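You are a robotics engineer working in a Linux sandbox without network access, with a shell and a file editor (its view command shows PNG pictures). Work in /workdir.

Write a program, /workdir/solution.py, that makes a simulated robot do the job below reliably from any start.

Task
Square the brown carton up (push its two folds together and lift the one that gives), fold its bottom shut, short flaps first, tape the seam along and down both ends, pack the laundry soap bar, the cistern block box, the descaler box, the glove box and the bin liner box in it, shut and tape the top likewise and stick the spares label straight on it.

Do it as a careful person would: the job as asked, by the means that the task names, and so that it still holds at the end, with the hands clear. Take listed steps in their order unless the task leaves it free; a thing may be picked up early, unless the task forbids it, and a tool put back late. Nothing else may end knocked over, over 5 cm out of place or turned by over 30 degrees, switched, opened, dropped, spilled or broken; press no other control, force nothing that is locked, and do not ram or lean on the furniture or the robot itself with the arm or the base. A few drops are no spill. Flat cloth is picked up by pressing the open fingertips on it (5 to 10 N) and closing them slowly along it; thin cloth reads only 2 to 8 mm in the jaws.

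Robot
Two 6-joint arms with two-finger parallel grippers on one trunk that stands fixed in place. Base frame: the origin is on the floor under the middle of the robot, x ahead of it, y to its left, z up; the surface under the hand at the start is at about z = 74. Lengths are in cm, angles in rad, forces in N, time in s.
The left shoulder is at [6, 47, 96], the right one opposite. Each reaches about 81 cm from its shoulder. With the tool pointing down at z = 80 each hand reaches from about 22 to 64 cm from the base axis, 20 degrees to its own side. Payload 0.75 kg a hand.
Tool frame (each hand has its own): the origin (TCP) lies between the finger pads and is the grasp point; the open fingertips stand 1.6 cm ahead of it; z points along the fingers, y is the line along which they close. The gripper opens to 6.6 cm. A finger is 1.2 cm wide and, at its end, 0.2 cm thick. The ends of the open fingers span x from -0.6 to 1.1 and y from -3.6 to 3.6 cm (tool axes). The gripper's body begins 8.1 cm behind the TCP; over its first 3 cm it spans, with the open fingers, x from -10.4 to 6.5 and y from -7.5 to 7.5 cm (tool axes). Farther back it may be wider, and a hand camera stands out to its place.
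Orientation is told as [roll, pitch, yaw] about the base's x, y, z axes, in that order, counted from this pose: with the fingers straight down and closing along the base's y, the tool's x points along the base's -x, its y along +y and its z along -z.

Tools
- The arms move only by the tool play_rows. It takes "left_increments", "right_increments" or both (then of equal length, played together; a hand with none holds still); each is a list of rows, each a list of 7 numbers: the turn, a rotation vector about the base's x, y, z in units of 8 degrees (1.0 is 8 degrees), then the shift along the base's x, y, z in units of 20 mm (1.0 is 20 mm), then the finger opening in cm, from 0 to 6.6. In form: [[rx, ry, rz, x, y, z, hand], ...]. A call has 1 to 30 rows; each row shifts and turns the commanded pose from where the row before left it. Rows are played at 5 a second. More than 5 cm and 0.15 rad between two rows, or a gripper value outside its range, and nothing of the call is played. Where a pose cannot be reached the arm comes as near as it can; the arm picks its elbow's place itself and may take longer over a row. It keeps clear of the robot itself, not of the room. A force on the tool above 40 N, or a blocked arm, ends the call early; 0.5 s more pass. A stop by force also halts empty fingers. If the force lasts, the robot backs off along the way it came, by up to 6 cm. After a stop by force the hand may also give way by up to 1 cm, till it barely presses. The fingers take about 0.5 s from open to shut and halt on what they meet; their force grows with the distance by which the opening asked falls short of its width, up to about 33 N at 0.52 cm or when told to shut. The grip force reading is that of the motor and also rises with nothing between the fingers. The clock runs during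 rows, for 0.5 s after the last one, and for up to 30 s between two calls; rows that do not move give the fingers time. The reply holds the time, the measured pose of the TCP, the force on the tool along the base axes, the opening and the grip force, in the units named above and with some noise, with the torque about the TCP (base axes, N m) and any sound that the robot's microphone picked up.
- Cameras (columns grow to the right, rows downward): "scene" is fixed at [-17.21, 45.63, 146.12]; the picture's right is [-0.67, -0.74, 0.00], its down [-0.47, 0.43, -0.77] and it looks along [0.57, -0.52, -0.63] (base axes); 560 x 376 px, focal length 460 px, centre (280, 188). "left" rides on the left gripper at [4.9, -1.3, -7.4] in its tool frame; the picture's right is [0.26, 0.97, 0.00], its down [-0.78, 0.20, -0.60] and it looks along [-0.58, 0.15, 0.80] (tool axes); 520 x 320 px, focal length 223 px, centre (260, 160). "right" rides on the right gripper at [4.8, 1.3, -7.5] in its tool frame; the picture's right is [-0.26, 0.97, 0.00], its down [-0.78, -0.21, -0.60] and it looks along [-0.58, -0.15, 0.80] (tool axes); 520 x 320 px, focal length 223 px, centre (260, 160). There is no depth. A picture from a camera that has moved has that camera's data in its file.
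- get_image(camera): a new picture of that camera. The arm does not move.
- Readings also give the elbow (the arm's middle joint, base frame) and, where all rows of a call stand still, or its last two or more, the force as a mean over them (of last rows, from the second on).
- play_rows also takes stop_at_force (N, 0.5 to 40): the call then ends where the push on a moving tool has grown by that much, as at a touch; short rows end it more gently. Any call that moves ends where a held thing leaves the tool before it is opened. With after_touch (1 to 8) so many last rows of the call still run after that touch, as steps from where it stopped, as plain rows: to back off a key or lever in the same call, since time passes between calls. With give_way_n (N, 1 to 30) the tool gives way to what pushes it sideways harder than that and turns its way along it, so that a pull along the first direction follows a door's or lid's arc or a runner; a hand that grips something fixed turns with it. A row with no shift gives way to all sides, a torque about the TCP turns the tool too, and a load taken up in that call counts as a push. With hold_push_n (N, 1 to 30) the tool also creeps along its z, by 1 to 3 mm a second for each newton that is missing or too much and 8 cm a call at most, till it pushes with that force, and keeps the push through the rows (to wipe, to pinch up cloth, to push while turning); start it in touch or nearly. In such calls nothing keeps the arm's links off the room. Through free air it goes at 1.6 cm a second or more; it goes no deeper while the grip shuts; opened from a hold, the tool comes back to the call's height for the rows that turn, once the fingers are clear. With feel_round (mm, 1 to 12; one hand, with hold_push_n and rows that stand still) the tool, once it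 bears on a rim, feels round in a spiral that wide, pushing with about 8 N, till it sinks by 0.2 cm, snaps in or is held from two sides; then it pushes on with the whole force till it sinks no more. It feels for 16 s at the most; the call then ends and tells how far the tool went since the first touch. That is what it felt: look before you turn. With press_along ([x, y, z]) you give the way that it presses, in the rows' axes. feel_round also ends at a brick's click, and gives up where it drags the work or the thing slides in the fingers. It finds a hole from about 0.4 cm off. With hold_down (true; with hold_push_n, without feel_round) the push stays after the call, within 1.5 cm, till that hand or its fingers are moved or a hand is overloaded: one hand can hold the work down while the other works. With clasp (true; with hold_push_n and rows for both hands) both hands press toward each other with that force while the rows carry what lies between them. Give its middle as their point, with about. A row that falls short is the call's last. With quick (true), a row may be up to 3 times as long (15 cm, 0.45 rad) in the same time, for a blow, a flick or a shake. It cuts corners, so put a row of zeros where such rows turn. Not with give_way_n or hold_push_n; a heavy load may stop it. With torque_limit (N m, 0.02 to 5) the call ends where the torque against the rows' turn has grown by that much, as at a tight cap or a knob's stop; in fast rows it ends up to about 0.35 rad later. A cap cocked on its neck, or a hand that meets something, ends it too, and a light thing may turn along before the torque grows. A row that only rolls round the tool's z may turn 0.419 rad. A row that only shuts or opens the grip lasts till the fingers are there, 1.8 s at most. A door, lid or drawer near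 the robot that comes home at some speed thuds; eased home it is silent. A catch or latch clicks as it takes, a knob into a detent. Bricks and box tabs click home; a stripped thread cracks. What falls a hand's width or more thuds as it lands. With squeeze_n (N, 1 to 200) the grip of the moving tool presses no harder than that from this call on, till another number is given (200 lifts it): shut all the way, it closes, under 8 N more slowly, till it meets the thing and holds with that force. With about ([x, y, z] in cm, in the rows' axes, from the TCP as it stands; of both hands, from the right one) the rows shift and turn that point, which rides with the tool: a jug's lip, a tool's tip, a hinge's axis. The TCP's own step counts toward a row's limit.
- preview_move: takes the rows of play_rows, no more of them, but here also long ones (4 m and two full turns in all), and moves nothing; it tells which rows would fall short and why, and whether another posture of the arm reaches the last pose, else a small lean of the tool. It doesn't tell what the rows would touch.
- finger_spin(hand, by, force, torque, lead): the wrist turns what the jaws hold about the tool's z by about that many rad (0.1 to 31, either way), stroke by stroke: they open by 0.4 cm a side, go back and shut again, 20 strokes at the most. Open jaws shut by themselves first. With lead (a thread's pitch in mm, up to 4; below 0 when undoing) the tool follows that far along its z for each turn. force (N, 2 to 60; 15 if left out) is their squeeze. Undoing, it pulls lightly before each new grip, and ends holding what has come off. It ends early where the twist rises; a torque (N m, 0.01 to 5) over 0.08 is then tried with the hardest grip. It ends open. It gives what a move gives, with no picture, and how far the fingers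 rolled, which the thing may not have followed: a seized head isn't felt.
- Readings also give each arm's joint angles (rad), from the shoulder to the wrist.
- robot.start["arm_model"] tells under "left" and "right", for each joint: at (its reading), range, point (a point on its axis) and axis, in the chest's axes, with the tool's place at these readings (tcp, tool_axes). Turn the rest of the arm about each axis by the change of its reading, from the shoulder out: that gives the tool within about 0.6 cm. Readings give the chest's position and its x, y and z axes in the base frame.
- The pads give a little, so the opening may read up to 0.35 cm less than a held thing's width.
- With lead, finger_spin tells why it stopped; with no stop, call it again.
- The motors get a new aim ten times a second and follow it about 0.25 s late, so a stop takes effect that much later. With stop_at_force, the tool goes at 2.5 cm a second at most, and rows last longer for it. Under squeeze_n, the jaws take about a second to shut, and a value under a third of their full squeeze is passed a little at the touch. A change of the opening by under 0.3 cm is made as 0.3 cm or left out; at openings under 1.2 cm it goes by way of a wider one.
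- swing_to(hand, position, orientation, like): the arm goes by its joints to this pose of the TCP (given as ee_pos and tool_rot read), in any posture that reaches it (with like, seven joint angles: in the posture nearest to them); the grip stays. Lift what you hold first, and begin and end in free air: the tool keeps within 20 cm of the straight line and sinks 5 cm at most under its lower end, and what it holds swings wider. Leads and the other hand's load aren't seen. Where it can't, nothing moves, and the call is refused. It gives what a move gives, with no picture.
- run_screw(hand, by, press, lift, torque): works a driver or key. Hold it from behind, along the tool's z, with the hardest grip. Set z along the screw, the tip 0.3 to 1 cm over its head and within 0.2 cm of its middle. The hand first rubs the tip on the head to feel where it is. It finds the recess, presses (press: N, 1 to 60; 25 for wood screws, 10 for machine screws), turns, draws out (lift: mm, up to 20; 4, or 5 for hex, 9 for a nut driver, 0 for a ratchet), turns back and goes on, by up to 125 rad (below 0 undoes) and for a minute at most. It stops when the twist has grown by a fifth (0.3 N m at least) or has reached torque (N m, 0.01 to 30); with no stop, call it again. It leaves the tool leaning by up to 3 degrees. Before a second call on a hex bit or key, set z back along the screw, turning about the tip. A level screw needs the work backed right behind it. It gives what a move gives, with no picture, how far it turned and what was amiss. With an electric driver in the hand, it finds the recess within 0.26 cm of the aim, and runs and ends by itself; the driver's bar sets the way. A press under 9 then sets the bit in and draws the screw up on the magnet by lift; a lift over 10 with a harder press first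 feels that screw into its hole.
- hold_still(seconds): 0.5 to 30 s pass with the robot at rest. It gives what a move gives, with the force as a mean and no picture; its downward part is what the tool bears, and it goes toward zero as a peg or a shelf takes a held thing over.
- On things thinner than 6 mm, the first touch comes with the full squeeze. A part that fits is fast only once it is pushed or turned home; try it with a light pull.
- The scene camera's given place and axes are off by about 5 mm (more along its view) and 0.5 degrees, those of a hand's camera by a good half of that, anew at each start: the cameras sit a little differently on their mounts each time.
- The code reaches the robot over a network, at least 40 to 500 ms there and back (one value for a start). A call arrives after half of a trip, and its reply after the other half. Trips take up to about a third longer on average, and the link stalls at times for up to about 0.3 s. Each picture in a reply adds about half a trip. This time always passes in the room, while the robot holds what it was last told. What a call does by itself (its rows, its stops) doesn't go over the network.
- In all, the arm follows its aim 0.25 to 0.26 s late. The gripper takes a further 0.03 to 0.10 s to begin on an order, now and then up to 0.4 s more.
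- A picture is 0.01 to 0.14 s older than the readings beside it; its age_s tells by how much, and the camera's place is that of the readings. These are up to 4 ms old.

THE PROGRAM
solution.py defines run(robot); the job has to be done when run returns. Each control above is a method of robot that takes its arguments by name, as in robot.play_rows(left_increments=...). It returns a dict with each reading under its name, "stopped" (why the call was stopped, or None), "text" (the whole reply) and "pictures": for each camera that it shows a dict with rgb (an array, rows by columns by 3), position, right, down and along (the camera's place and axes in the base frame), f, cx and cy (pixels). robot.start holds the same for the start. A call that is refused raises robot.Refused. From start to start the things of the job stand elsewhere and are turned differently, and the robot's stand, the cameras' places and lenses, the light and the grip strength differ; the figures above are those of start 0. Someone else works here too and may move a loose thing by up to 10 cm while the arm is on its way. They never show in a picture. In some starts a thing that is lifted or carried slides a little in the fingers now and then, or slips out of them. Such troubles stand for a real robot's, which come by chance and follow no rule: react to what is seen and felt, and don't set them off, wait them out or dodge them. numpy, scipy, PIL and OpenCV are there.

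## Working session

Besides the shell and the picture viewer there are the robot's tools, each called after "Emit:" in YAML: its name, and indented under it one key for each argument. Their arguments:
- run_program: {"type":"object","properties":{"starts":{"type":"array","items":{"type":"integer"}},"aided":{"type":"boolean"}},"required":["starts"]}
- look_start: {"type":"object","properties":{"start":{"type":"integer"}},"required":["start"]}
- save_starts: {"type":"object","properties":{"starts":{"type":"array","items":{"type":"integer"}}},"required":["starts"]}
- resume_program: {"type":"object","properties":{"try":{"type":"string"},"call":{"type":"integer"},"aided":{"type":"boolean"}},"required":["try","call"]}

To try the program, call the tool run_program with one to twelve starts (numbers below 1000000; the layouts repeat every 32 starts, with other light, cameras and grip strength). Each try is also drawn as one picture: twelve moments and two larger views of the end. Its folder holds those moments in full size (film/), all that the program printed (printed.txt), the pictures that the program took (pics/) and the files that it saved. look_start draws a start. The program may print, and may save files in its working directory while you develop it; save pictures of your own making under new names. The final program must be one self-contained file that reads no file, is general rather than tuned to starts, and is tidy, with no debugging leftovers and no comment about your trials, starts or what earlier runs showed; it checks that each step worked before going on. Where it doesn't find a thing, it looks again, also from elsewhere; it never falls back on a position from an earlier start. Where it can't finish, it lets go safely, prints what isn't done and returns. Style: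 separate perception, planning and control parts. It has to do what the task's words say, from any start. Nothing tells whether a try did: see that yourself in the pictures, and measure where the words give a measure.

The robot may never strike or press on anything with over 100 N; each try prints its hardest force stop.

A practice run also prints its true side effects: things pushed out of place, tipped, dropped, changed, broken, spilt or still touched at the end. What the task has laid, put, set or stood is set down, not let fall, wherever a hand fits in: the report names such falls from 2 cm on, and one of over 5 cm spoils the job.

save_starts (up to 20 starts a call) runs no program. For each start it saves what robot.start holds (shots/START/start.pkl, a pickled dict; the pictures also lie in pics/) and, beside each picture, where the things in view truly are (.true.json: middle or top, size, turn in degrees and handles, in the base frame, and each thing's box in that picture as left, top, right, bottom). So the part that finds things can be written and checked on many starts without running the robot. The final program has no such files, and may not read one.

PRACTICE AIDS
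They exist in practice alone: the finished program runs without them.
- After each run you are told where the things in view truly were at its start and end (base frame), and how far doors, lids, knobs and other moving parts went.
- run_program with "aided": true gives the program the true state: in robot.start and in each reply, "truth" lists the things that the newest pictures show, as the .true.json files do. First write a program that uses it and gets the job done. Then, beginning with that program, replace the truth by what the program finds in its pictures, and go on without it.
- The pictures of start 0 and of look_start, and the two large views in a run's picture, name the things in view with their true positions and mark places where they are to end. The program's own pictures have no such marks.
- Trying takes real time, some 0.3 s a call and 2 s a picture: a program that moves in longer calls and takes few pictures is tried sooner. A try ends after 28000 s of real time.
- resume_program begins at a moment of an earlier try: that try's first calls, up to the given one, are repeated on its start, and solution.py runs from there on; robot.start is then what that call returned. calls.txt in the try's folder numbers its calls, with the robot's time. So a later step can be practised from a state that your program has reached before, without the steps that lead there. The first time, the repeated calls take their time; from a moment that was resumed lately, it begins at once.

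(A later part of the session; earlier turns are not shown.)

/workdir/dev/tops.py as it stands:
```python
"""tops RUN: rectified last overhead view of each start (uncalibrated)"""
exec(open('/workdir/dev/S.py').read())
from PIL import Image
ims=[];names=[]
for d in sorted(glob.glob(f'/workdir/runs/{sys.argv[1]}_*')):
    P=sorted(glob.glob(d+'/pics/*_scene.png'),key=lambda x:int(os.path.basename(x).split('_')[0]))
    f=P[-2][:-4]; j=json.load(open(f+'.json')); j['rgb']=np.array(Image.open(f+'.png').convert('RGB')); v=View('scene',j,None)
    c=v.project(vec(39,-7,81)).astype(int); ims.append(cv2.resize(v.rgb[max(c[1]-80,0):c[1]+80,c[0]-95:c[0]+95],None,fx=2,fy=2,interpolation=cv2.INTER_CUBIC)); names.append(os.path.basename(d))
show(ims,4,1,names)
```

Emit:
run_program:
  starts: [182,183,184,185,186,187,188,189,190,191,192,193]

```text
start 182: the program ran to its end; ended at 1934 s after 729 calls; force stops 0; side effects: none; picture: runs/178_start182/film.png
truly, at the start (base frame, cm): laundry soap bar middle [36.7, 24.9, 75.7], turned 166.0 degrees; brown carton inside top [31.3, 6.2, 82.8], turned -95.0 degrees; descaler box middle [41.6, 55.0, 75.8], turned -65.0 degrees; glove box middle [31.6, -27.1, 75.9], turned 14.0 degrees; bin liner box middle [55.5, -26.6, 76.0], turned 18.0 degrees; spares label middle [49.2, 29.9, 81.5], turned -68.0 degrees; brown carton back wall middle [34.6, -11.1, 75.2], turned to 178.0 degrees (shut 90.0, open 0.0); brown carton left wall middle [36.3, 9.3, 74.9], turned to 2.0 degrees (shut 90.0, open 0.0); brown carton back top flap middle [44.2, -11.9, 75.2], turned to 0.0 degrees (shut 90.0, open 0.0); brown carton back bottom flap middle [25.0, -10.3, 75.2], turned to 0.0 degrees (shut 90.0, open 0.0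); brown carton front top flap middle [45.6, 5.0, 74.2], turned to 0.0 degrees (shut 90.0, open 0.0); brown carton front bottom flap middle [26.4, 6.6, 74.2], turned to 0.0 degrees (shut 90.0, open 0.0); brown carton left top flap middle [45.5, 8.5, 74.9], turned to 0.0 degrees (shut 90.0, open 0.0); brown carton left bottom flap middle [27.1, 10.1, 74.9], turned to 0.0 degrees (shut 90.0, open 0.0); label feeder middle [51.6, 30.9, 77.7], turned -68.0 degrees; carton leaflet middle [76.5, 10.6, 87.3], turned -82.0 degrees
truly, at the end (base frame, cm): brown carton middle [40.0, 2.4, 79.5], turned -3.0 degrees; spares label middle [40.6, -3.7, 85.0], turned -93.0 degrees; red tape gun middle [40.2, -42.2, 76.9], turned -5.0 degrees; label feeder middle [51.6, 30.9, 77.7], turned -68.0 degrees; brown carton back wall middle [39.8, -14.9, 79.5], turned to 92.2 degrees (shut 90.0, open 0.0); brown carton back top flap middle [40.0, -10.6, 84.8], turned to 90.1 degrees (shut 90.0, open 0.0); brown carton left top flap middle [32.0, -5.7, 84.4], turned to 89.9 degrees (shut 90.0, open 0.0)
truly, parts that move: brown carton back wall turns from 90 (shut) to 0 (open) degrees: 178 at the start, 45 to 178 on the way, 92.2 at the end; brown carton left wall turns from 90 (shut) to 0 (open) degrees: 2 at the start, 2 to 135 on the way, 87.8 at the end; brown carton back top flap turns from 90 (shut) to 0 (open) degrees: 0 at the start, -1.5 to 90.3 on the way, 90.1 at the end; brown carton back bottom flap turns from 90 (shut) to 0 (open) degrees: 0 at the start, -1.6 to 90.3 on the way, 90 at the end; brown carton front top flap turns from 90 (shut) to 0 (open) degrees: 0 at the start, -1.4 to 90.3 on the way, 90.1 at the end; brown carton front bottom flap turns from 90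 (shut) to 0 (open) degrees: 0 at the start, 0 to 90.3 on the way, 90 at the end; brown carton left top flap turns from 90 (shut) to 0 (open) degrees: 0 at the start, -0.5 to 128.2 on the way, 89.9 at the end; brown carton left bottom flap turns from 90 (shut) to 0 (open) degrees: 0 at the start, 0 to 135.4 on the way, 89.7 at the end
The carton is packed, taped and labelled.

start 183: the program ran to its end; ended at 1951 s after 794 calls; force stops 0; side effects: none; picture: runs/178_start183/film.png
truly, at the start (base frame, cm): laundry soap bar middle [31.2, 9.9, 75.7], turned -20.0 degrees; brown carton inside top [37.1, -7.7, 82.8], turned -101.0 degrees; cistern block box middle [38.3, 37.2, 75.5], turned 0.0 degrees; descaler box middle [36.1, 21.7, 75.8], turned -80.0 degrees; glove box middle [32.1, -45.2, 75.9], turned 4.0 degrees; bin liner box middle [48.5, -43.8, 76.0], turned 5.0 degrees; spares label middle [48.9, 15.2, 81.5], turned -87.0 degrees; brown carton back wall middle [38.6, -25.3, 75.2], turned to 178.0 degrees (shut 90.0, open 0.0); brown carton back top flap middle [48.0, -27.1, 75.2], turned to 0.0 degrees (shut 90.0, open 0.0); brown carton right wall middle [37.9, -28.8, 74.5], turned to 2.0 degrees (shut 90.0, open 0.0); brown carton right top flap middle [47.0, -30.5, 74.5], turned to -0.0 degrees (shut 90.0, open 0.0); brown carton back bottom flap middle [29.1, -23.5, 75.2], turned to 0.0 degrees (shut 90.0, open 0.0); brown carton right bottom flap middle [28.8, -27.0, 74.5], turned to -0.0 degrees (shut 90.0, open 0.0); brown carton left bottom flap middle [33.3, -3.5, 74.9], turned to 0.0 degrees (shut 90.0, open 0.0); brown carton front top flap middle [51.2, -10.4, 74.2], turned to 0.0 degrees (shut 90.0, open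 0.0); label feeder middle [51.5, 15.4, 77.7], turned -87.0 degrees
truly, at the end (base frame, cm): brown carton middle [40.0, 1.8, 79.5], turned -2.0 degrees; spares label middle [40.6, -3.7, 85.0], turned -92.0 degrees; red tape gun middle [52.0, -58.3, 76.9], turned 3.0 degrees; brown carton back wall middle [40.1, -15.6, 79.5], turned to 92.2 degrees (shut 90.0, open 0.0); brown carton back top flap middle [40.2, -11.3, 84.8], turned to 90.1 degrees (shut 90.0, open 0.0); brown carton left top flap middle [32.2, -6.5, 84.4], turned to 89.8 degrees (shut 90.0, open 0.0)
truly, parts that move: brown carton back wall turns from 90 (shut) to 0 (open) degrees: 178 at the start, 45 to 178 on the way, 92.2 at the end; brown carton back top flap turns from 90 (shut) to 0 (open) degrees: 0 at the start, -1.7 to 90.3 on the way, 90.1 at the end; brown carton right wall turns from 90 (shut) to 0 (open) degrees: 2 at the start, 2 to 135 on the way, 87.8 at the end; brown carton right top flap turns from 90 (shut) to 0 (open) degrees: -0 at the start, -0 to 124.3 on the way, 89.8 at the end; brown carton back bottom flap turns from 90 (shut) to 0 (open) degrees: 0 at the start, -2.3 to 90.3 on the way, 90.1 at the end; brown carton right bottom flap turns from 90 (shut) to 0 (open) degrees: -0 at the start, -0.3 to 135.2 on the way, 89.8 at the end; brown carton left bottom flap turns from 90 (shut) to 0 (open) degrees: 0 at the start, 0 to 138.4 on the way, 89.7 at the end; brown carton front top flap turns from 90 (shut) to 0 (open) degrees: 0 at the start, -1.3 to 90 on the way, 90 at the end
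The carton is packed, taped and labelled.

start 184: the program ran to its end; ended at 1806 s after 737 calls; force stops 0; side effects: none; picture: runs/178_start184/film.png
truly, at the start (base frame, cm): brown carton middle [38.5, -2.5, 74.2], turned -90.0 degrees; laundry soap bar middle [26.6, 13.0, 75.7], turned -8.0 degrees; brown carton inside top [33.8, -2.5, 82.8], turned -90.0 degrees; cistern block box middle [41.4, 36.3, 75.5], turned 147.0 degrees; descaler box middle [24.2, 32.4, 75.8], turned -104.0 degrees; glove box middle [29.8, -36.8, 75.9], turned -173.0 degrees; bin liner box middle [45.0, -37.8, 76.0], turned -2.0 degrees; spares label middle [47.0, 23.0, 81.5], turned -90.0 degrees; brown carton back bottom flap middle [28.9, -19.5, 75.2], turned to 0.0 degrees (shut 90.0, open 0.0); brown carton back wall middle [38.5, -19.5, 75.2], turned to 178.0 degrees (shut 90.0, open 0.0); brown carton front bottom flap middle [28.9, -2.5, 74.2], turned to 0.0 degrees (shut 90.0, open 0.0); brown carton left bottom flap middle [29.3, 1.0, 74.9], turned to 0.0 degrees (shut 90.0, open 0.0); label feeder middle [49.6, 23.0, 77.7], turned -90.0 degrees; brown carton left wall middle [38.5, 1.0, 74.9], turned to 2.0 degrees (shut 90.0, open 0.0); brown carton back top flap middle [48.1, -19.5, 75.2], turned to 0.0 degrees (shut 90.0, open 0.0); brown carton front top flap middle [48.1, -2.5, 74.2], turned to 0.0 degrees (shut 90.0, open 0.0)
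truly, at the end (base frame, cm): brown carton middle [40.4, 1.7, 79.5], turned -2.0 degrees; spares label middle [41.0, -3.9, 85.0], turned -94.0 degrees; red tape gun middle [41.9, -50.6, 76.9], turned 19.0 degrees; label feeder middle [49.6, 23.0, 77.7], turned -90.0 degrees; brown carton back wall middle [40.4, -15.7, 79.5], turned to 92.1 degrees (shut 90.0, open 0.0); brown carton back top flap middle [40.6, -11.4, 84.8], turned to 90.1 degrees (shut 90.0, open 0.0); brown carton left top flap middle [32.5, -6.6, 84.4], turned to 89.9 degrees (shut 90.0, open 0.0)
truly, parts that move: brown carton back bottom flap turns from 90 (shut) to 0 (open) degrees: 0 at the start, -2.1 to 90.3 on the way, 90 at the end; brown carton back wall turns from 90 (shut) to 0 (open) degrees: 178 at the start, 45 to 178 on the way, 92.1 at the end; brown carton front bottom flap turns from 90 (shut) to 0 (open) degrees: 0 at the start, -0.6 to 90.3 on the way, 90 at the end; brown carton left bottom flap turns from 90 (shut) to 0 (open) degrees: 0 at the start, 0 to 133.4 on the way, 89.7 at the end; brown carton left wall turns from 90 (shut) to 0 (open) degrees: 2 at the start, 2 to 135 on the way, 87.9 at the end; brown carton back top flap turns from 90 (shut) to 0 (open) degrees: 0 at the start, -2.1 to 90.3 on the way, 90.1 at the end; brown carton front top flap turns from 90 (shut) to 0 (open) degrees: 0 at the start, -0.8 to 90.1 on the way, 90.1 at the end; brown carton left top flap turns from 90 (shut) to 0 (open) degrees: 0 at the start, -0.1 to 127.3 on the way, 89.9 at the end
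The carton is packed, taped and labelled.

start 185: the program ran to its end; ended at 1969 s after 783 calls; force stops 0; side effects: none; picture: runs/178_start185/film.png
truly, at the start (base frame, cm): laundry soap bar middle [30.0, 10.5, 75.7], turned -2.0 degrees; brown carton inside top [48.8, -3.2, 82.8], turned -177.0 degrees; cistern block box middle [27.9, 18.9, 75.5], turned 166.0 degrees; descaler box middle [32.2, 35.5, 75.8], turned -151.0 degrees; glove box middle [30.0, -42.8, 75.9], turned 1.0 degrees; bin liner box middle [42.8, -37.8, 76.0], turned 51.0 degrees; spares label middle [47.0, 18.0, 81.5], turned -90.0 degrees; label feeder middle [49.6, 18.0, 77.7], turned -90.0 degrees; brown carton back bottom flap middle [31.6, 1.0, 75.2], turned to 0.0 degrees (shut 90.0, open 0.0); brown carton front bottom flap middle [48.6, 1.7, 74.2], turned to 0.0 degrees (shut 90.0, open 0.0); brown carton back top flap middle [32.5, -18.3, 75.2], turned to 0.0 degrees (shut 90.0, open 0.0); brown carton left bottom flap middle [52.1, 1.5, 74.9], turned to 0.0 degrees (shut 90.0, open 0.0); brown carton back wall middle [32.1, -8.7, 75.2], turned to 178.0 degrees (shut 90.0, open 0.0); brown carton front top flap middle [49.5, -17.5, 74.2], turned to 0.0 degrees (shut 90.0, open 0.0); brown carton left wall middle [52.5, -7.7, 74.9], turned to 2.0 degrees (shut 90.0, open 0.0); brown carton left top flap middle [53.0, -17.0, 74.9], turned to 0.0 degrees (shut 90.0, open 0.0)
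truly, at the end (base frame, cm): brown carton middle [38.9, 2.9, 79.5], turned -2.0 degrees; spares label middle [40.1, -2.6, 85.1], turned -92.0 degrees; red tape gun middle [41.4, -55.4, 76.9], turned 9.0 degrees; brown carton back wall middle [39.0, -14.5, 79.5], turned to 92.2 degrees (shut 90.0, open 0.0); brown carton back top flap middle [39.1, -10.2, 84.8], turned to 90.1 degrees (shut 90.0, open 0.0); label feeder middle [49.6, 18.0, 77.7], turned -90.0 degrees; brown carton left top flap middle [31.1, -5.5, 84.4], turned to 89.8 degrees (shut 90.0, open 0.0)
truly, parts that move: brown carton back bottom flap turns from 90 (shut) to 0 (open) degrees: 0 at the start, -1.8 to 90.3 on the way, 90 at the end; brown carton front bottom flap turns from 90 (shut) to 0 (open) degrees: 0 at the start, 0 to 90.3 on the way, 89.9 at the end; brown carton back top flap turns from 90 (shut) to 0 (open) degrees: 0 at the start, -1.5 to 90.3 on the way, 90.1 at the end; brown carton left bottom flap turns from 90 (shut) to 0 (open) degrees: 0 at the start, 0 to 135.7 on the way, 89.7 at the end; brown carton back wall turns from 90 (shut) to 0 (open) degrees: 178 at the start, 45 to 178 on the way, 92.2 at the end; brown carton front top flap turns from 90 (shut) to 0 (open) degrees: 0 at the start, -1.5 to 90.3 on the way, 89.5 at the end; brown carton left wall turns from 90 (shut) to 0 (open) degrees: 2 at the start, 2 to 135 on the way, 87.8 at the end; brown carton left top flap turns from 90 (shut) to 0 (open) degrees: 0 at the start, -0.5 to 127 on the way, 89.8 at the end
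The carton is packed, taped and labelled.

start 186: the program ran to its end; ended at 1916 s after 770 calls; force stops 0; side effects: none; picture: runs/178_start186/film.png
truly, at the start (base frame, cm): brown carton middle [35.6, -11.9, 74.2], turned -91.0 degrees; laundry soap bar middle [30.0, 5.5, 75.7], turned -2.0 degrees; brown carton inside top [30.9, -11.8, 82.8], turned -91.0 degrees; cistern block box middle [23.4, 18.7, 75.5], turned -101.0 degrees; descaler box middle [37.8, 25.5, 75.8], turned 131.0 degrees; glove box middle [28.2, -46.1, 75.9], turned 17.0 degrees; bin liner box middle [50.9, -45.4, 76.0], turned -173.0 degrees; spares label middle [47.0, 13.0, 81.5], turned -90.0 degrees; brown carton back wall middle [35.2, -28.9, 75.2], turned to 178.0 degrees (shut 90.0, open 0.0); brown carton back top flap middle [44.8, -29.2, 75.2], turned to 0.0 degrees (shut 90.0, open 0.0); brown carton back bottom flap middle [25.6, -28.7, 75.2], turned to 0.0 degrees (shut 90.0, open 0.0); brown carton front top flap middle [45.3, -12.2, 74.2], turned to 0.0 degrees (shut 90.0, open 0.0); red tape gun middle [40.9, -59.6, 76.9], turned 2.0 degrees; brown carton left bottom flap middle [26.5, -8.2, 74.9], turned to 0.0 degrees (shut 90.0, open 0.0); brown carton left top flap middle [45.0, -8.7, 74.9], turned to 0.0 degrees (shut 90.0, open 0.0); brown carton left wall middle [35.7, -8.4, 74.9], turned to 2.0 degrees (shut 90.0, open 0.0)
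truly, at the end (base frame, cm): brown carton middle [39.5, 1.8, 79.5], turned -3.0 degrees; spares label middle [39.5, -4.0, 85.0], turned -93.0 degrees; red tape gun middle [41.7, -60.4, 76.9], turned 2.0 degrees; brown carton back wall middle [39.1, -15.6, 79.5], turned to 92.2 degrees (shut 90.0, open 0.0); brown carton back top flap middle [39.4, -11.3, 84.8], turned to 90.1 degrees (shut 90.0, open 0.0); brown carton left top flap middle [31.5, -6.3, 84.4], turned to 89.8 degrees (shut 90.0, open 0.0)
truly, parts that move: brown carton back wall turns from 90 (shut) to 0 (open) degrees: 178 at the start, 45 to 178 on the way, 92.2 at the end; brown carton back top flap turns from 90 (shut) to 0 (open) degrees: 0 at the start, -2 to 90.3 on the way, 90.1 at the end; brown carton back bottom flap turns from 90 (shut) to 0 (open) degrees: 0 at the start, -2.3 to 90.3 on the way, 90 at the end; brown carton front top flap turns from 90 (shut) to 0 (open) degrees: 0 at the start, -1.5 to 90.3 on the way, 90 at the end; brown carton left bottom flap turns from 90 (shut) to 0 (open) degrees: 0 at the start, 0 to 135.3 on the way, 89.7 at the end; brown carton left top flap turns from 90 (shut) to 0 (open) degrees: 0 at the start, -0.4 to 128.2 on the way, 89.8 at the end; brown carton left wall turns from 90 (shut) to 0 (open) degrees: 2 at the start, 2 to 135 on the way, 87.8 at the end; brown carton front bottom flap turns from 90 (shut) to 0 (open) degrees: 0 at the start, 0 to 90.3 on the way, 90 at the end
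The carton is packed, taped and labelled.

start 187: the program ran to its end; ended at 1208 s after 479 calls; force stops 0; side effects: none; picture: runs/178_start187/film.png
truly, at the start (base frame, cm): brown carton middle [40.8, 0.1, 74.2], turned -86.0 degrees; laundry soap bar middle [27.1, 15.0, 75.7], turned 1.0 degrees; brown carton inside top [36.1, -0.2, 82.8], turned -86.0 degrees; cistern block box middle [32.1, 24.6, 75.5], turned -15.0 degrees; descaler box middle [26.8, 36.7, 75.8], turned -66.0 degrees; glove box middle [42.5, -35.2, 75.9], turned -6.0 degrees; bin liner box middle [57.1, -34.7, 76.0], turned 1.0 degrees; spares label middle [44.9, 27.8, 81.5], turned -73.0 degrees; label feeder middle [47.4, 28.5, 77.7], turned -73.0 degrees; brown carton back bottom flap middle [32.3, -17.5, 75.2], turned to 0.0 degrees (shut 90.0, open 0.0); brown carton front bottom flap middle [31.2, -0.5, 74.2], turned to 0.0 degrees (shut 90.0, open 0.0); brown carton back wall middle [41.9, -16.9, 75.2], turned to 178.0 degrees (shut 90.0, open 0.0); brown carton left bottom flap middle [31.3, 3.0, 74.9], turned to 0.0 degrees (shut 90.0, open 0.0); brown carton left wall middle [40.6, 3.6, 74.9], turned to 2.0 degrees (shut 90.0, open 0.0); brown carton back top flap middle [51.5, -16.2, 75.2], turned to 0.0 degrees (shut 90.0, open 0.0); brown carton front top flap middle [50.4, 0.7, 74.2], turned to 0.0 degrees (shut 90.0, open 0.0)
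truly, at the end (base frame, cm): brown carton middle [46.9, 12.4, 91.8], turned -59.0 degrees; laundry soap bar middle [27.1, 15.0, 75.7], turned 1.0 degrees; brown carton inside top [52.7, 20.0, 94.5], turned -59.0 degrees; cistern block box middle [32.1, 24.6, 75.5], turned -15.0 degrees; descaler box middle [26.8, 36.7, 75.8], turned -66.0 degrees; glove box middle [31.8, -38.0, 75.9], turned 19.0 degrees; bin liner box middle [57.1, -34.7, 76.0], turned 1.0 degrees; spares label middle [44.9, 27.8, 81.5], turned -73.0 degrees; red tape gun middle [39.2, -52.6, 76.9], turned 17.0 degrees; brown carton left bottom flap middle [50.0, 24.0, 88.7], turned to 90.0 degrees (shut 90.0, open 0.0); brown carton front bottom flap middle [48.7, 18.2, 95.0], turned to 90.3 degrees (shut 90.0, open 0.0); label feeder middle [47.4, 28.5, 77.7], turned -73.0 degrees; brown carton back bottom flap middle [56.5, 22.2, 95.2], turned to 89.6 degrees (shut 90.0, open 0.0); brown carton left wall middle [50.6, 23.0, 82.3], turned to 87.8 degrees (shut 90.0, open 0.0); brown carton right bottom flap middle [55.4, 15.8, 101.0], turned to 90.0 degrees (shut 90.0, open 0.0); brown carton back wall middle [62.2, 20.6, 91.8], turned to 92.2 degrees (shut 90.0, open 0.0)
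truly, parts that move: brown carton back bottom flap turns from 90 (shut) to 0 (open) degrees: 0 at the start, -2 to 90.3 on the way, 89.6 at the end; brown carton front bottom flap turns from 90 (shut) to 0 (open) degrees: 0 at the start, 0 to 90.3 on the way, 90.3 at the end; brown carton back wall turns from 90 (shut) to 0 (open) degrees: 178 at the start, 45 to 178 on the way, 92.2 at the end; brown carton left bottom flap turns from 90 (shut) to 0 (open) degrees: 0 at the start, 0 to 133 on the way, 90 at the end; brown carton left wall turns from 90 (shut) to 0 (open) degrees: 2 at the start, 2 to 135 on the way, 87.8 at the end; brown carton back top flap turns from 90 (shut) to 0 (open) degrees: 0 at the start, -0.7 to 2.5 on the way, -0.3 at the end; brown carton front top flap turns from 90 (shut) to 0 (open) degrees: 0 at the start, -0.1 to 3.6 on the way, 1.3 at the end; brown carton left top flap turns from 90 (shut) to 0 (open) degrees: 0 at the start, 0 to 1.4 on the way, 1.4 at the end
Trying again: the right arm cannot follow its path.
Trying again: the tape gun has slid in the fingers.
Given up: the left arm finds no way to where it has to go. Not done: tip it over; set it upright; pack the laundry soap bar; pack the cistern block box; pack the descaler box; pack the glove box; pack the bin liner box; fold the near top flap; fold the far top flap; fold and tape the long top flaps; lay the tape gun down; put the carton in reach for the label; stick the label on; see that the label is straight; leave the tape gun as it lay.

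start 188: the program ran to its end; ended at 1814 s after 739 calls; force stops 0; side effects: none; picture: runs/178_start188/film.png
truly, at the start (base frame, cm): brown carton middle [38.5, -12.5, 74.2], turned -90.0 degrees; laundry soap bar middle [34.3, 13.4, 75.7], turned -2.0 degrees; brown carton inside top [33.8, -12.5, 82.8], turned -90.0 degrees; cistern block box middle [44.1, 25.2, 75.5], turned -36.0 degrees; descaler box middle [27.1, 31.1, 75.8], turned -104.0 degrees; glove box middle [30.0, -47.8, 75.9], turned 1.0 degrees; bin liner box middle [45.0, -47.8, 76.0], turned -2.0 degrees; spares label middle [47.0, 13.0, 81.5], turned -90.0 degrees; label feeder middle [49.6, 13.0, 77.7], turned -90.0 degrees; brown carton back wall middle [38.5, -29.5, 75.2], turned to 178.0 degrees (shut 90.0, open 0.0); brown carton back bottom flap middle [28.9, -29.5, 75.2], turned to 0.0 degrees (shut 90.0, open 0.0); brown carton right wall middle [38.5, -33.0, 74.5], turned to 2.0 degrees (shut 90.0, open 0.0); brown carton left wall middle [38.5, -9.0, 74.9], turned to 2.0 degrees (shut 90.0, open 0.0); brown carton right bottom flap middle [29.2, -33.0, 74.5], turned to -0.0 degrees (shut 90.0, open 0.0); brown carton left bottom flap middle [29.3, -9.0, 74.9], turned to 0.0 degrees (shut 90.0, open 0.0); brown carton front bottom flap middle [28.9, -12.5, 74.2], turned to 0.0 degrees (shut 90.0, open 0.0)
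truly, at the end (base frame, cm): brown carton middle [38.9, 2.8, 79.5], turned -3.0 degrees; spares label middle [40.2, -3.1, 85.0], turned -93.0 degrees; red tape gun middle [40.8, -60.2, 76.9], turned 3.0 degrees; brown carton back wall middle [38.7, -14.6, 79.5], turned to 92.1 degrees (shut 90.0, open 0.0); brown carton back top flap middle [38.9, -10.2, 84.8], turned to 90.1 degrees (shut 90.0, open 0.0)
truly, parts that move: brown carton back wall turns from 90 (shut) to 0 (open) degrees: 178 at the start, 45 to 178 on the way, 92.1 at the end; brown carton back bottom flap turns from 90 (shut) to 0 (open) degrees: 0 at the start, -4.2 to 90.3 on the way, 90 at the end; brown carton right wall turns from 90 (shut) to 0 (open) degrees: 2 at the start, 2 to 135 on the way, 87.9 at the end; brown carton left wall turns from 90 (shut) to 0 (open) degrees: 2 at the start, 2 to 135 on the way, 87.9 at the end; brown carton right bottom flap turns from 90 (shut) to 0 (open) degrees: -0 at the start, -1.1 to 133.4 on the way, 89.7 at the end; brown carton left bottom flap turns from 90 (shut) to 0 (open) degrees: 0 at the start, 0 to 133.1 on the way, 89.7 at the end; brown carton front bottom flap turns from 90 (shut) to 0 (open) degrees: 0 at the start, 0 to 90.3 on the way, 90 at the end; brown carton right top flap turns from 90 (shut) to 0 (open) degrees: -0 at the start, -0 to 128.1 on the way, 89.8 at the end
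The carton is packed, taped and labelled.

start 189: the program ran to its end; ended at 1893 s after 712 calls; force stops 0; side effects: none; picture: runs/178_start189/film.png
truly, at the start (base frame, cm): laundry soap bar middle [44.3, 12.5, 75.7], turned -33.0 degrees; brown carton inside top [40.5, -7.0, 82.8], turned -92.0 degrees; cistern block box middle [34.6, 14.7, 75.5], turned 89.0 degrees; descaler box middle [39.9, 26.8, 75.8], turned 166.0 degrees; glove box middle [32.3, -41.8, 75.9], turned -16.0 degrees; bin liner box middle [51.0, -41.8, 76.0], turned 2.0 degrees; spares label middle [59.5, 14.8, 81.5], turned -69.0 degrees; brown carton back wall middle [44.7, -24.2, 75.2], turned to 178.0 degrees (shut 90.0, open 0.0); brown carton right wall middle [44.6, -27.7, 74.5], turned to 2.0 degrees (shut 90.0, open 0.0); brown carton back top flap middle [54.3, -24.5, 75.2], turned to 0.0 degrees (shut 90.0, open 0.0); brown carton right bottom flap middle [35.3, -27.4, 74.5], turned to -0.0 degrees (shut 90.0, open 0.0); brown carton back bottom flap middle [35.0, -23.9, 75.2], turned to 0.0 degrees (shut 90.0, open 0.0); carton leaflet middle [71.0, -17.3, 87.3], turned -91.0 degrees; brown carton front top flap middle [54.9, -7.5, 74.2], turned to 0.0 degrees (shut 90.0, open 0.0); brown carton left bottom flap middle [36.1, -3.4, 74.9], turned to 0.0 degrees (shut 90.0, open 0.0); brown carton front bottom flap middle [35.6, -6.9, 74.2], turned to 0.0 degrees (shut 90.0, open 0.0)
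truly, at the end (base frame, cm): brown carton middle [39.4, 3.1, 79.5], turned -5.0 degrees; spares label middle [39.9, -2.7, 85.0], turned -95.0 degrees; red tape gun middle [48.7, -59.4, 76.9], turned 22.0 degrees; brown carton back wall middle [38.6, -14.3, 79.5], turned to 92.2 degrees (shut 90.0, open 0.0); brown carton back top flap middle [39.0, -10.0, 84.8], turned to 90.1 degrees (shut 90.0, open 0.0)
truly, parts that move: brown carton back wall turns from 90 (shut) to 0 (open) degrees: 178 at the start, 45 to 178 on the way, 92.2 at the end; brown carton right wall turns from 90 (shut) to 0 (open) degrees: 2 at the start, 2 to 135 on the way, 87.8 at the end; brown carton back top flap turns from 90 (shut) to 0 (open) degrees: 0 at the start, -2.2 to 90.3 on the way, 90.1 at the end; brown carton right bottom flap turns from 90 (shut) to 0 (open) degrees: -0 at the start, -0.2 to 135.4 on the way, 89.8 at the end; brown carton back bottom flap turns from 90 (shut) to 0 (open) degrees: 0 at the start, -2.4 to 90.3 on the way, 90.1 at the end; brown carton front top flap turns from 90 (shut) to 0 (open) degrees: 0 at the start, -1.1 to 90.3 on the way, 90.3 at the end; brown carton left bottom flap turns from 90 (shut) to 0 (open) degrees: 0 at the start, 0 to 133.4 on the way, 89.7 at the end; brown carton front bottom flap turns from 90 (shut) to 0 (open) degrees: 0 at the start, -1.5 to 90.3 on the way, 90.1 at the end
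The carton is packed, taped and labelled.

start 190: the program ran to its end; ended at 1909 s after 768 calls; force stops 0; side effects: none; picture: runs/178_start190/film.png
truly, at the start (base frame, cm): laundry soap bar middle [37.3, 5.0, 75.7], turned -6.0 degrees; brown carton inside top [37.8, -14.4, 82.8], turned -95.0 degrees; cistern block box middle [38.5, 13.3, 75.5], turned 1.0 degrees; descaler box middle [31.3, 21.3, 75.8], turned 0.0 degrees; glove box middle [28.3, -45.9, 75.9], turned -4.0 degrees; bin liner box middle [43.3, -47.6, 76.0], turned -4.0 degrees; spares label middle [50.3, 14.7, 81.5], turned -79.0 degrees; brown carton back bottom flap middle [31.4, -30.9, 75.2], turned to 0.0 degrees (shut 90.0, open 0.0); brown carton left bottom flap middle [33.6, -10.5, 74.9], turned to 0.0 degrees (shut 90.0, open 0.0); brown carton back wall middle [41.0, -31.7, 75.2], turned to 178.0 degrees (shut 90.0, open 0.0); brown carton front bottom flap middle [32.9, -14.0, 74.2], turned to 0.0 degrees (shut 90.0, open 0.0); brown carton left wall middle [42.8, -11.3, 74.9], turned to 2.0 degrees (shut 90.0, open 0.0); brown carton back top flap middle [50.6, -32.6, 75.2], turned to 0.0 degrees (shut 90.0, open 0.0); brown carton front top flap middle [52.1, -15.6, 74.2], turned to 0.0 degrees (shut 90.0, open 0.0); brown carton left top flap middle [52.0, -12.1, 74.9], turned to 0.0 degrees (shut 90.0, open 0.0); label feeder middle [52.9, 15.2, 77.7], turned -79.0 degrees
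truly, at the end (base frame, cm): brown carton middle [40.3, 2.5, 79.5], turned -4.0 degrees; spares label middle [41.3, -2.8, 85.1], turned -95.0 degrees; red tape gun middle [39.7, -60.1, 76.9], turned 4.0 degrees; brown carton back wall middle [39.8, -14.8, 79.5], turned to 92.2 degrees (shut 90.0, open 0.0); brown carton back top flap middle [40.1, -10.5, 84.8], turned to 90.1 degrees (shut 90.0, open 0.0); brown carton left top flap middle [32.2, -5.5, 84.4], turned to 89.8 degrees (shut 90.0, open 0.0)
truly, parts that move: brown carton back bottom flap turns from 90 (shut) to 0 (open) degrees: 0 at the start, -2.7 to 90.3 on the way, 90 at the end; brown carton left bottom flap turns from 90 (shut) to 0 (open) degrees: 0 at the start, -0.4 to 134.1 on the way, 89.7 at the end; brown carton back wall turns from 90 (shut) to 0 (open) degrees: 178 at the start, 45 to 178 on the way, 92.2 at the end; brown carton front bottom flap turns from 90 (shut) to 0 (open) degrees: 0 at the start, 0 to 90.3 on the way, 90 at the end; brown carton left wall turns from 90 (shut) to 0 (open) degrees: 2 at the start, 2 to 135 on the way, 87.8 at the end; brown carton back top flap turns from 90 (shut) to 0 (open) degrees: 0 at the start, -1.4 to 90.3 on the way, 90.1 at the end; brown carton front top flap turns from 90 (shut) to 0 (open) degrees: 0 at the start, -1.5 to 90.3 on the way, 89.9 at the end; brown carton left top flap turns from 90 (shut) to 0 (open) degrees: 0 at the start, -0.8 to 128 on the way, 89.8 at the end
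The carton is packed, taped and labelled.

start 191: the program ran to its end; ended at 2235 s after 894 calls; force stops 0; side effects: none; picture: runs/178_start191/film.png
truly, at the start (base frame, cm): brown carton middle [41.7, -13.7, 74.2], turned -70.0 degrees; laundry soap bar middle [27.6, 5.6, 75.7], turned 171.0 degrees; brown carton inside top [37.3, -15.3, 82.8], turned -70.0 degrees; cistern block box middle [36.3, 14.5, 75.5], turned 8.0 degrees; descaler box middle [29.6, 26.5, 75.8], turned 168.0 degrees; glove box middle [28.8, -43.4, 75.9], turned 29.0 degrees; bin liner box middle [49.4, -48.8, 76.0], turned 22.0 degrees; spares label middle [50.5, 9.1, 81.5], turned -94.0 degrees; brown carton right bottom flap middle [39.9, -36.1, 74.5], turned to -0.0 degrees (shut 90.0, open 0.0); brown carton back bottom flap middle [38.3, -32.9, 75.2], turned to 0.0 degrees (shut 90.0, open 0.0); brown carton right wall middle [48.6, -33.0, 74.5], turned to 2.0 degrees (shut 90.0, open 0.0); brown carton back wall middle [47.4, -29.7, 75.2], turned to 178.0 degrees (shut 90.0, open 0.0); brown carton back top flap middle [56.5, -26.5, 75.2], turned to 0.0 degrees (shut 90.0, open 0.0); red tape gun middle [38.2, -63.4, 76.9], turned 9.0 degrees; brown carton left bottom flap middle [31.8, -13.5, 74.9], turned to 0.0 degrees (shut 90.0, open 0.0); brown carton front bottom flap middle [32.6, -16.9, 74.2], turned to 0.0 degrees (shut 90.0, open 0.0)
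truly, at the end (base frame, cm): brown carton middle [39.4, 0.6, 79.5], turned -2.0 degrees; spares label middle [39.8, -5.2, 85.0], turned -93.0 degrees; red tape gun middle [38.5, -64.3, 76.9], turned 9.0 degrees; brown carton back wall middle [39.5, -16.8, 79.5], turned to 92.3 degrees (shut 90.0, open 0.0); brown carton back top flap middle [39.7, -12.5, 84.8], turned to 89.6 degrees (shut 90.0, open 0.0); brown carton left top flap middle [31.6, -7.7, 84.4], turned to 89.7 degrees (shut 90.0, open 0.0)
truly, parts that move: brown carton right bottom flap turns from 90 (shut) to 0 (open) degrees: -0 at the start, -0.6 to 134.9 on the way, 89.7 at the end; brown carton back bottom flap turns from 90 (shut) to 0 (open) degrees: 0 at the start, -2.3 to 90.3 on the way, 90 at the end; brown carton right wall turns from 90 (shut) to 0 (open) degrees: 2 at the start, 2 to 135 on the way, 87.7 at the end; brown carton back wall turns from 90 (shut) to 0 (open) degrees: 178 at the start, 45 to 178 on the way, 92.3 at the end; brown carton back top flap turns from 90 (shut) to 0 (open) degrees: 0 at the start, -2 to 90.3 on the way, 89.6 at the end; brown carton left bottom flap turns from 90 (shut) to 0 (open) degrees: 0 at the start, 0 to 135 on the way, 89.7 at the end; brown carton front bottom flap turns from 90 (shut) to 0 (open) degrees: 0 at the start, 0 to 90.3 on the way, 90 at the end; brown carton left wall turns from 90 (shut) to 0 (open) degrees: 2 at the start, 2 to 135 on the way, 87.7 at the end
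Trying again: the tape does not stick.
The carton is packed, taped and labelled.

start 192: the program ran to its end; ended at 1796 s after 700 calls; force stops 0; side effects: none; picture: runs/178_start192/film.png
truly, at the start (base frame, cm): brown carton middle [37.3, -1.9, 74.2], turned -77.0 degrees; laundry soap bar middle [43.0, 17.2, 75.7], turned 16.0 degrees; brown carton inside top [32.7, -3.0, 82.8], turned -77.0 degrees; cistern block box middle [50.9, 35.1, 75.5], turned -167.0 degrees; descaler box middle [34.7, 29.3, 75.8], turned 161.0 degrees; glove box middle [46.1, -34.0, 75.9], turned 0.0 degrees; bin liner box middle [59.2, -32.0, 76.0], turned 16.0 degrees; spares label middle [57.9, 20.6, 81.5], turned -105.0 degrees; brown carton back bottom flap middle [31.7, -20.6, 75.2], turned to 0.0 degrees (shut 90.0, open 0.0); brown carton back wall middle [41.1, -18.5, 75.2], turned to 178.0 degrees (shut 90.0, open 0.0); brown carton right bottom flap middle [32.8, -24.0, 74.5], turned to -0.0 degrees (shut 90.0, open 0.0); brown carton left wall middle [36.5, 1.5, 74.9], turned to 2.0 degrees (shut 90.0, open 0.0); brown carton front bottom flap middle [27.9, -4.1, 74.2], turned to 0.0 degrees (shut 90.0, open 0.0); brown carton left bottom flap middle [27.5, -0.6, 74.9], turned to 0.0 degrees (shut 90.0, open 0.0); brown carton left top flap middle [45.5, 3.5, 74.9], turned to 0.0 degrees (shut 90.0, open 0.0); brown carton back top flap middle [50.5, -16.4, 75.2], turned to 0.0 degrees (shut 90.0, open 0.0)
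truly, at the end (base frame, cm): brown carton middle [39.8, 2.7, 79.5], turned -3.0 degrees; spares label middle [39.8, -3.3, 85.0], turned -92.0 degrees; red tape gun middle [44.2, -52.3, 76.9], turned 12.0 degrees; brown carton back wall middle [39.4, -14.7, 79.5], turned to 92.2 degrees (shut 90.0, open 0.0); brown carton back top flap middle [39.7, -10.4, 84.8], turned to 90.0 degrees (shut 90.0, open 0.0); brown carton left top flap middle [31.8, -5.4, 84.4], turned to 89.8 degrees (shut 90.0, open 0.0)
truly, parts that move: brown carton back bottom flap turns from 90 (shut) to 0 (open) degrees: 0 at the start, -2.5 to 90.3 on the way, 90.1 at the end; brown carton back wall turns from 90 (shut) to 0 (open) degrees: 178 at the start, 45 to 178 on the way, 92.2 at the end; brown carton right bottom flap turns from 90 (shut) to 0 (open) degrees: -0 at the start, -0.5 to 135 on the way, 89.7 at the end; brown carton left wall turns from 90 (shut) to 0 (open) degrees: 2 at the start, 2 to 135 on the way, 87.8 at the end; brown carton front bottom flap turns from 90 (shut) to 0 (open) degrees: 0 at the start, 0 to 90.3 on the way, 90 at the end; brown carton left bottom flap turns from 90 (shut) to 0 (open) degrees: 0 at the start, 0 to 135 on the way, 89.7 at the end; brown carton left top flap turns from 90 (shut) to 0 (open) degrees: 0 at the start, -0.3 to 127.5 on the way, 89.8 at the end; brown carton back top flap turns from 90 (shut) to 0 (open) degrees: 0 at the start, -1.2 to 90.3 on the way, 90 at the end
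The carton is packed, taped and labelled.

start 193: the program ran to its end; ended at 1820 s after 727 calls; force stops 0; side effects: none; picture: runs/178_start193/film.png
truly, at the start (base frame, cm): brown carton middle [38.5, -7.5, 74.2], turned -90.0 degrees; laundry soap bar middle [30.0, 10.5, 75.7], turned -2.0 degrees; brown carton inside top [33.8, -7.5, 82.8], turned -90.0 degrees; cistern block box middle [28.0, 22.9, 75.5], turned -54.0 degrees; descaler box middle [39.0, 29.9, 75.8], turned -53.0 degrees; glove box middle [30.0, -42.8, 75.9], turned 1.0 degrees; bin liner box middle [45.0, -42.8, 76.0], turned -2.0 degrees; spares label middle [47.0, 18.0, 81.5], turned -90.0 degrees; label feeder middle [49.6, 18.0, 77.7], turned -90.0 degrees; brown carton back bottom flap middle [28.9, -24.5, 75.2], turned to 0.0 degrees (shut 90.0, open 0.0); brown carton left bottom flap middle [29.3, -4.0, 74.9], turned to 0.0 degrees (shut 90.0, open 0.0); brown carton back wall middle [38.5, -24.5, 75.2], turned to 178.0 degrees (shut 90.0, open 0.0); brown carton left wall middle [38.5, -4.0, 74.9], turned to 2.0 degrees (shut 90.0, open 0.0); brown carton front bottom flap middle [28.9, -7.5, 74.2], turned to 0.0 degrees (shut 90.0, open 0.0); brown carton right bottom flap middle [29.3, -28.0, 74.5], turned to -0.0 degrees (shut 90.0, open 0.0); brown carton right wall middle [38.5, -28.0, 74.5], turned to 2.0 degrees (shut 90.0, open 0.0)
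truly, at the end (base frame, cm): brown carton middle [39.9, 2.0, 79.5], turned -2.0 degrees; spares label middle [41.3, -3.5, 85.0], turned -92.0 degrees; red tape gun middle [41.2, -55.1, 76.9], turned 12.0 degrees; brown carton back wall middle [39.9, -15.4, 79.5], turned to 92.2 degrees (shut 90.0, open 0.0); brown carton back top flap middle [40.1, -11.0, 84.8], turned to 90.1 degrees (shut 90.0, open 0.0); label feeder middle [49.6, 18.0, 77.7], turned -90.0 degrees; brown carton left top flap middle [32.0, -6.2, 84.4], turned to 89.9 degrees (shut 90.0, open 0.0)
truly, parts that move: brown carton back bottom flap turns from 90 (shut) to 0 (open) degrees: 0 at the start, -2.5 to 90.3 on the way, 90 at the end; brown carton left bottom flap turns from 90 (shut) to 0 (open) degrees: 0 at the start, -0.1 to 135.1 on the way, 89.7 at the end; brown carton back wall turns from 90 (shut) to 0 (open) degrees: 178 at the start, 45 to 178 on the way, 92.2 at the end; brown carton left wall turns from 90 (shut) to 0 (open) degrees: 2 at the start, 2 to 135 on the way, 87.8 at the end; brown carton front bottom flap turns from 90 (shut) to 0 (open) degrees: 0 at the start, 0 to 90.3 on the way, 90 at the end; brown carton right bottom flap turns from 90 (shut) to 0 (open) degrees: -0 at the start, -0.7 to 135.8 on the way, 89.7 at the end; brown carton right wall turns from 90 (shut) to 0 (open) degrees: 2 at the start, 2 to 135 on the way, 87.8 at the end; brown carton left top flap turns from 90 (shut) to 0 (open) degrees: 0 at the start, -1.7 to 129.1 on the way, 89.9 at the end
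The carton is packed, taped and labelled.
```

```bash
cd /workdir; export OMP_NUM_THREADS=1; cp solution.py keep/178.py; cp -r src keep/src178; python3 dev/tops.py 178; ls runs/178_start187/pics/*.png | xargs -n1 basename | sed 's/.png//' | tail -75 | tr '\n' ' '
```

```text
244_right 247_right 254_right 258_right 266_right 267_scene 269_right 270_scene 274_right 275_scene 278_right 279_scene 288_right 289_scene 306_right 307_scene 313_right 314_scene 318_right 319_scene 322_right 323_scene 330_right 331_scene 340_right 341_scene 352_right 354_right 355_scene 357_right 359_right 360_scene 363_right 366_right 374_right 375_scene 377_right 378_scene 382_right 383_scene 386_right 387_scene 394_right 395_scene 399_right 400_scene 405_right 406_scene 414_right 415_scene 426_right 428_right 429_scene 431_right 433_right 434_scene 437_right 440_right 448_right 449_scene 451_right 452_scene 456_right 457_scene 460_right 461_scene 468_right 469_scene 492_right 493_scene 501_right 503_right 505_left 507_left 508_scene 
```

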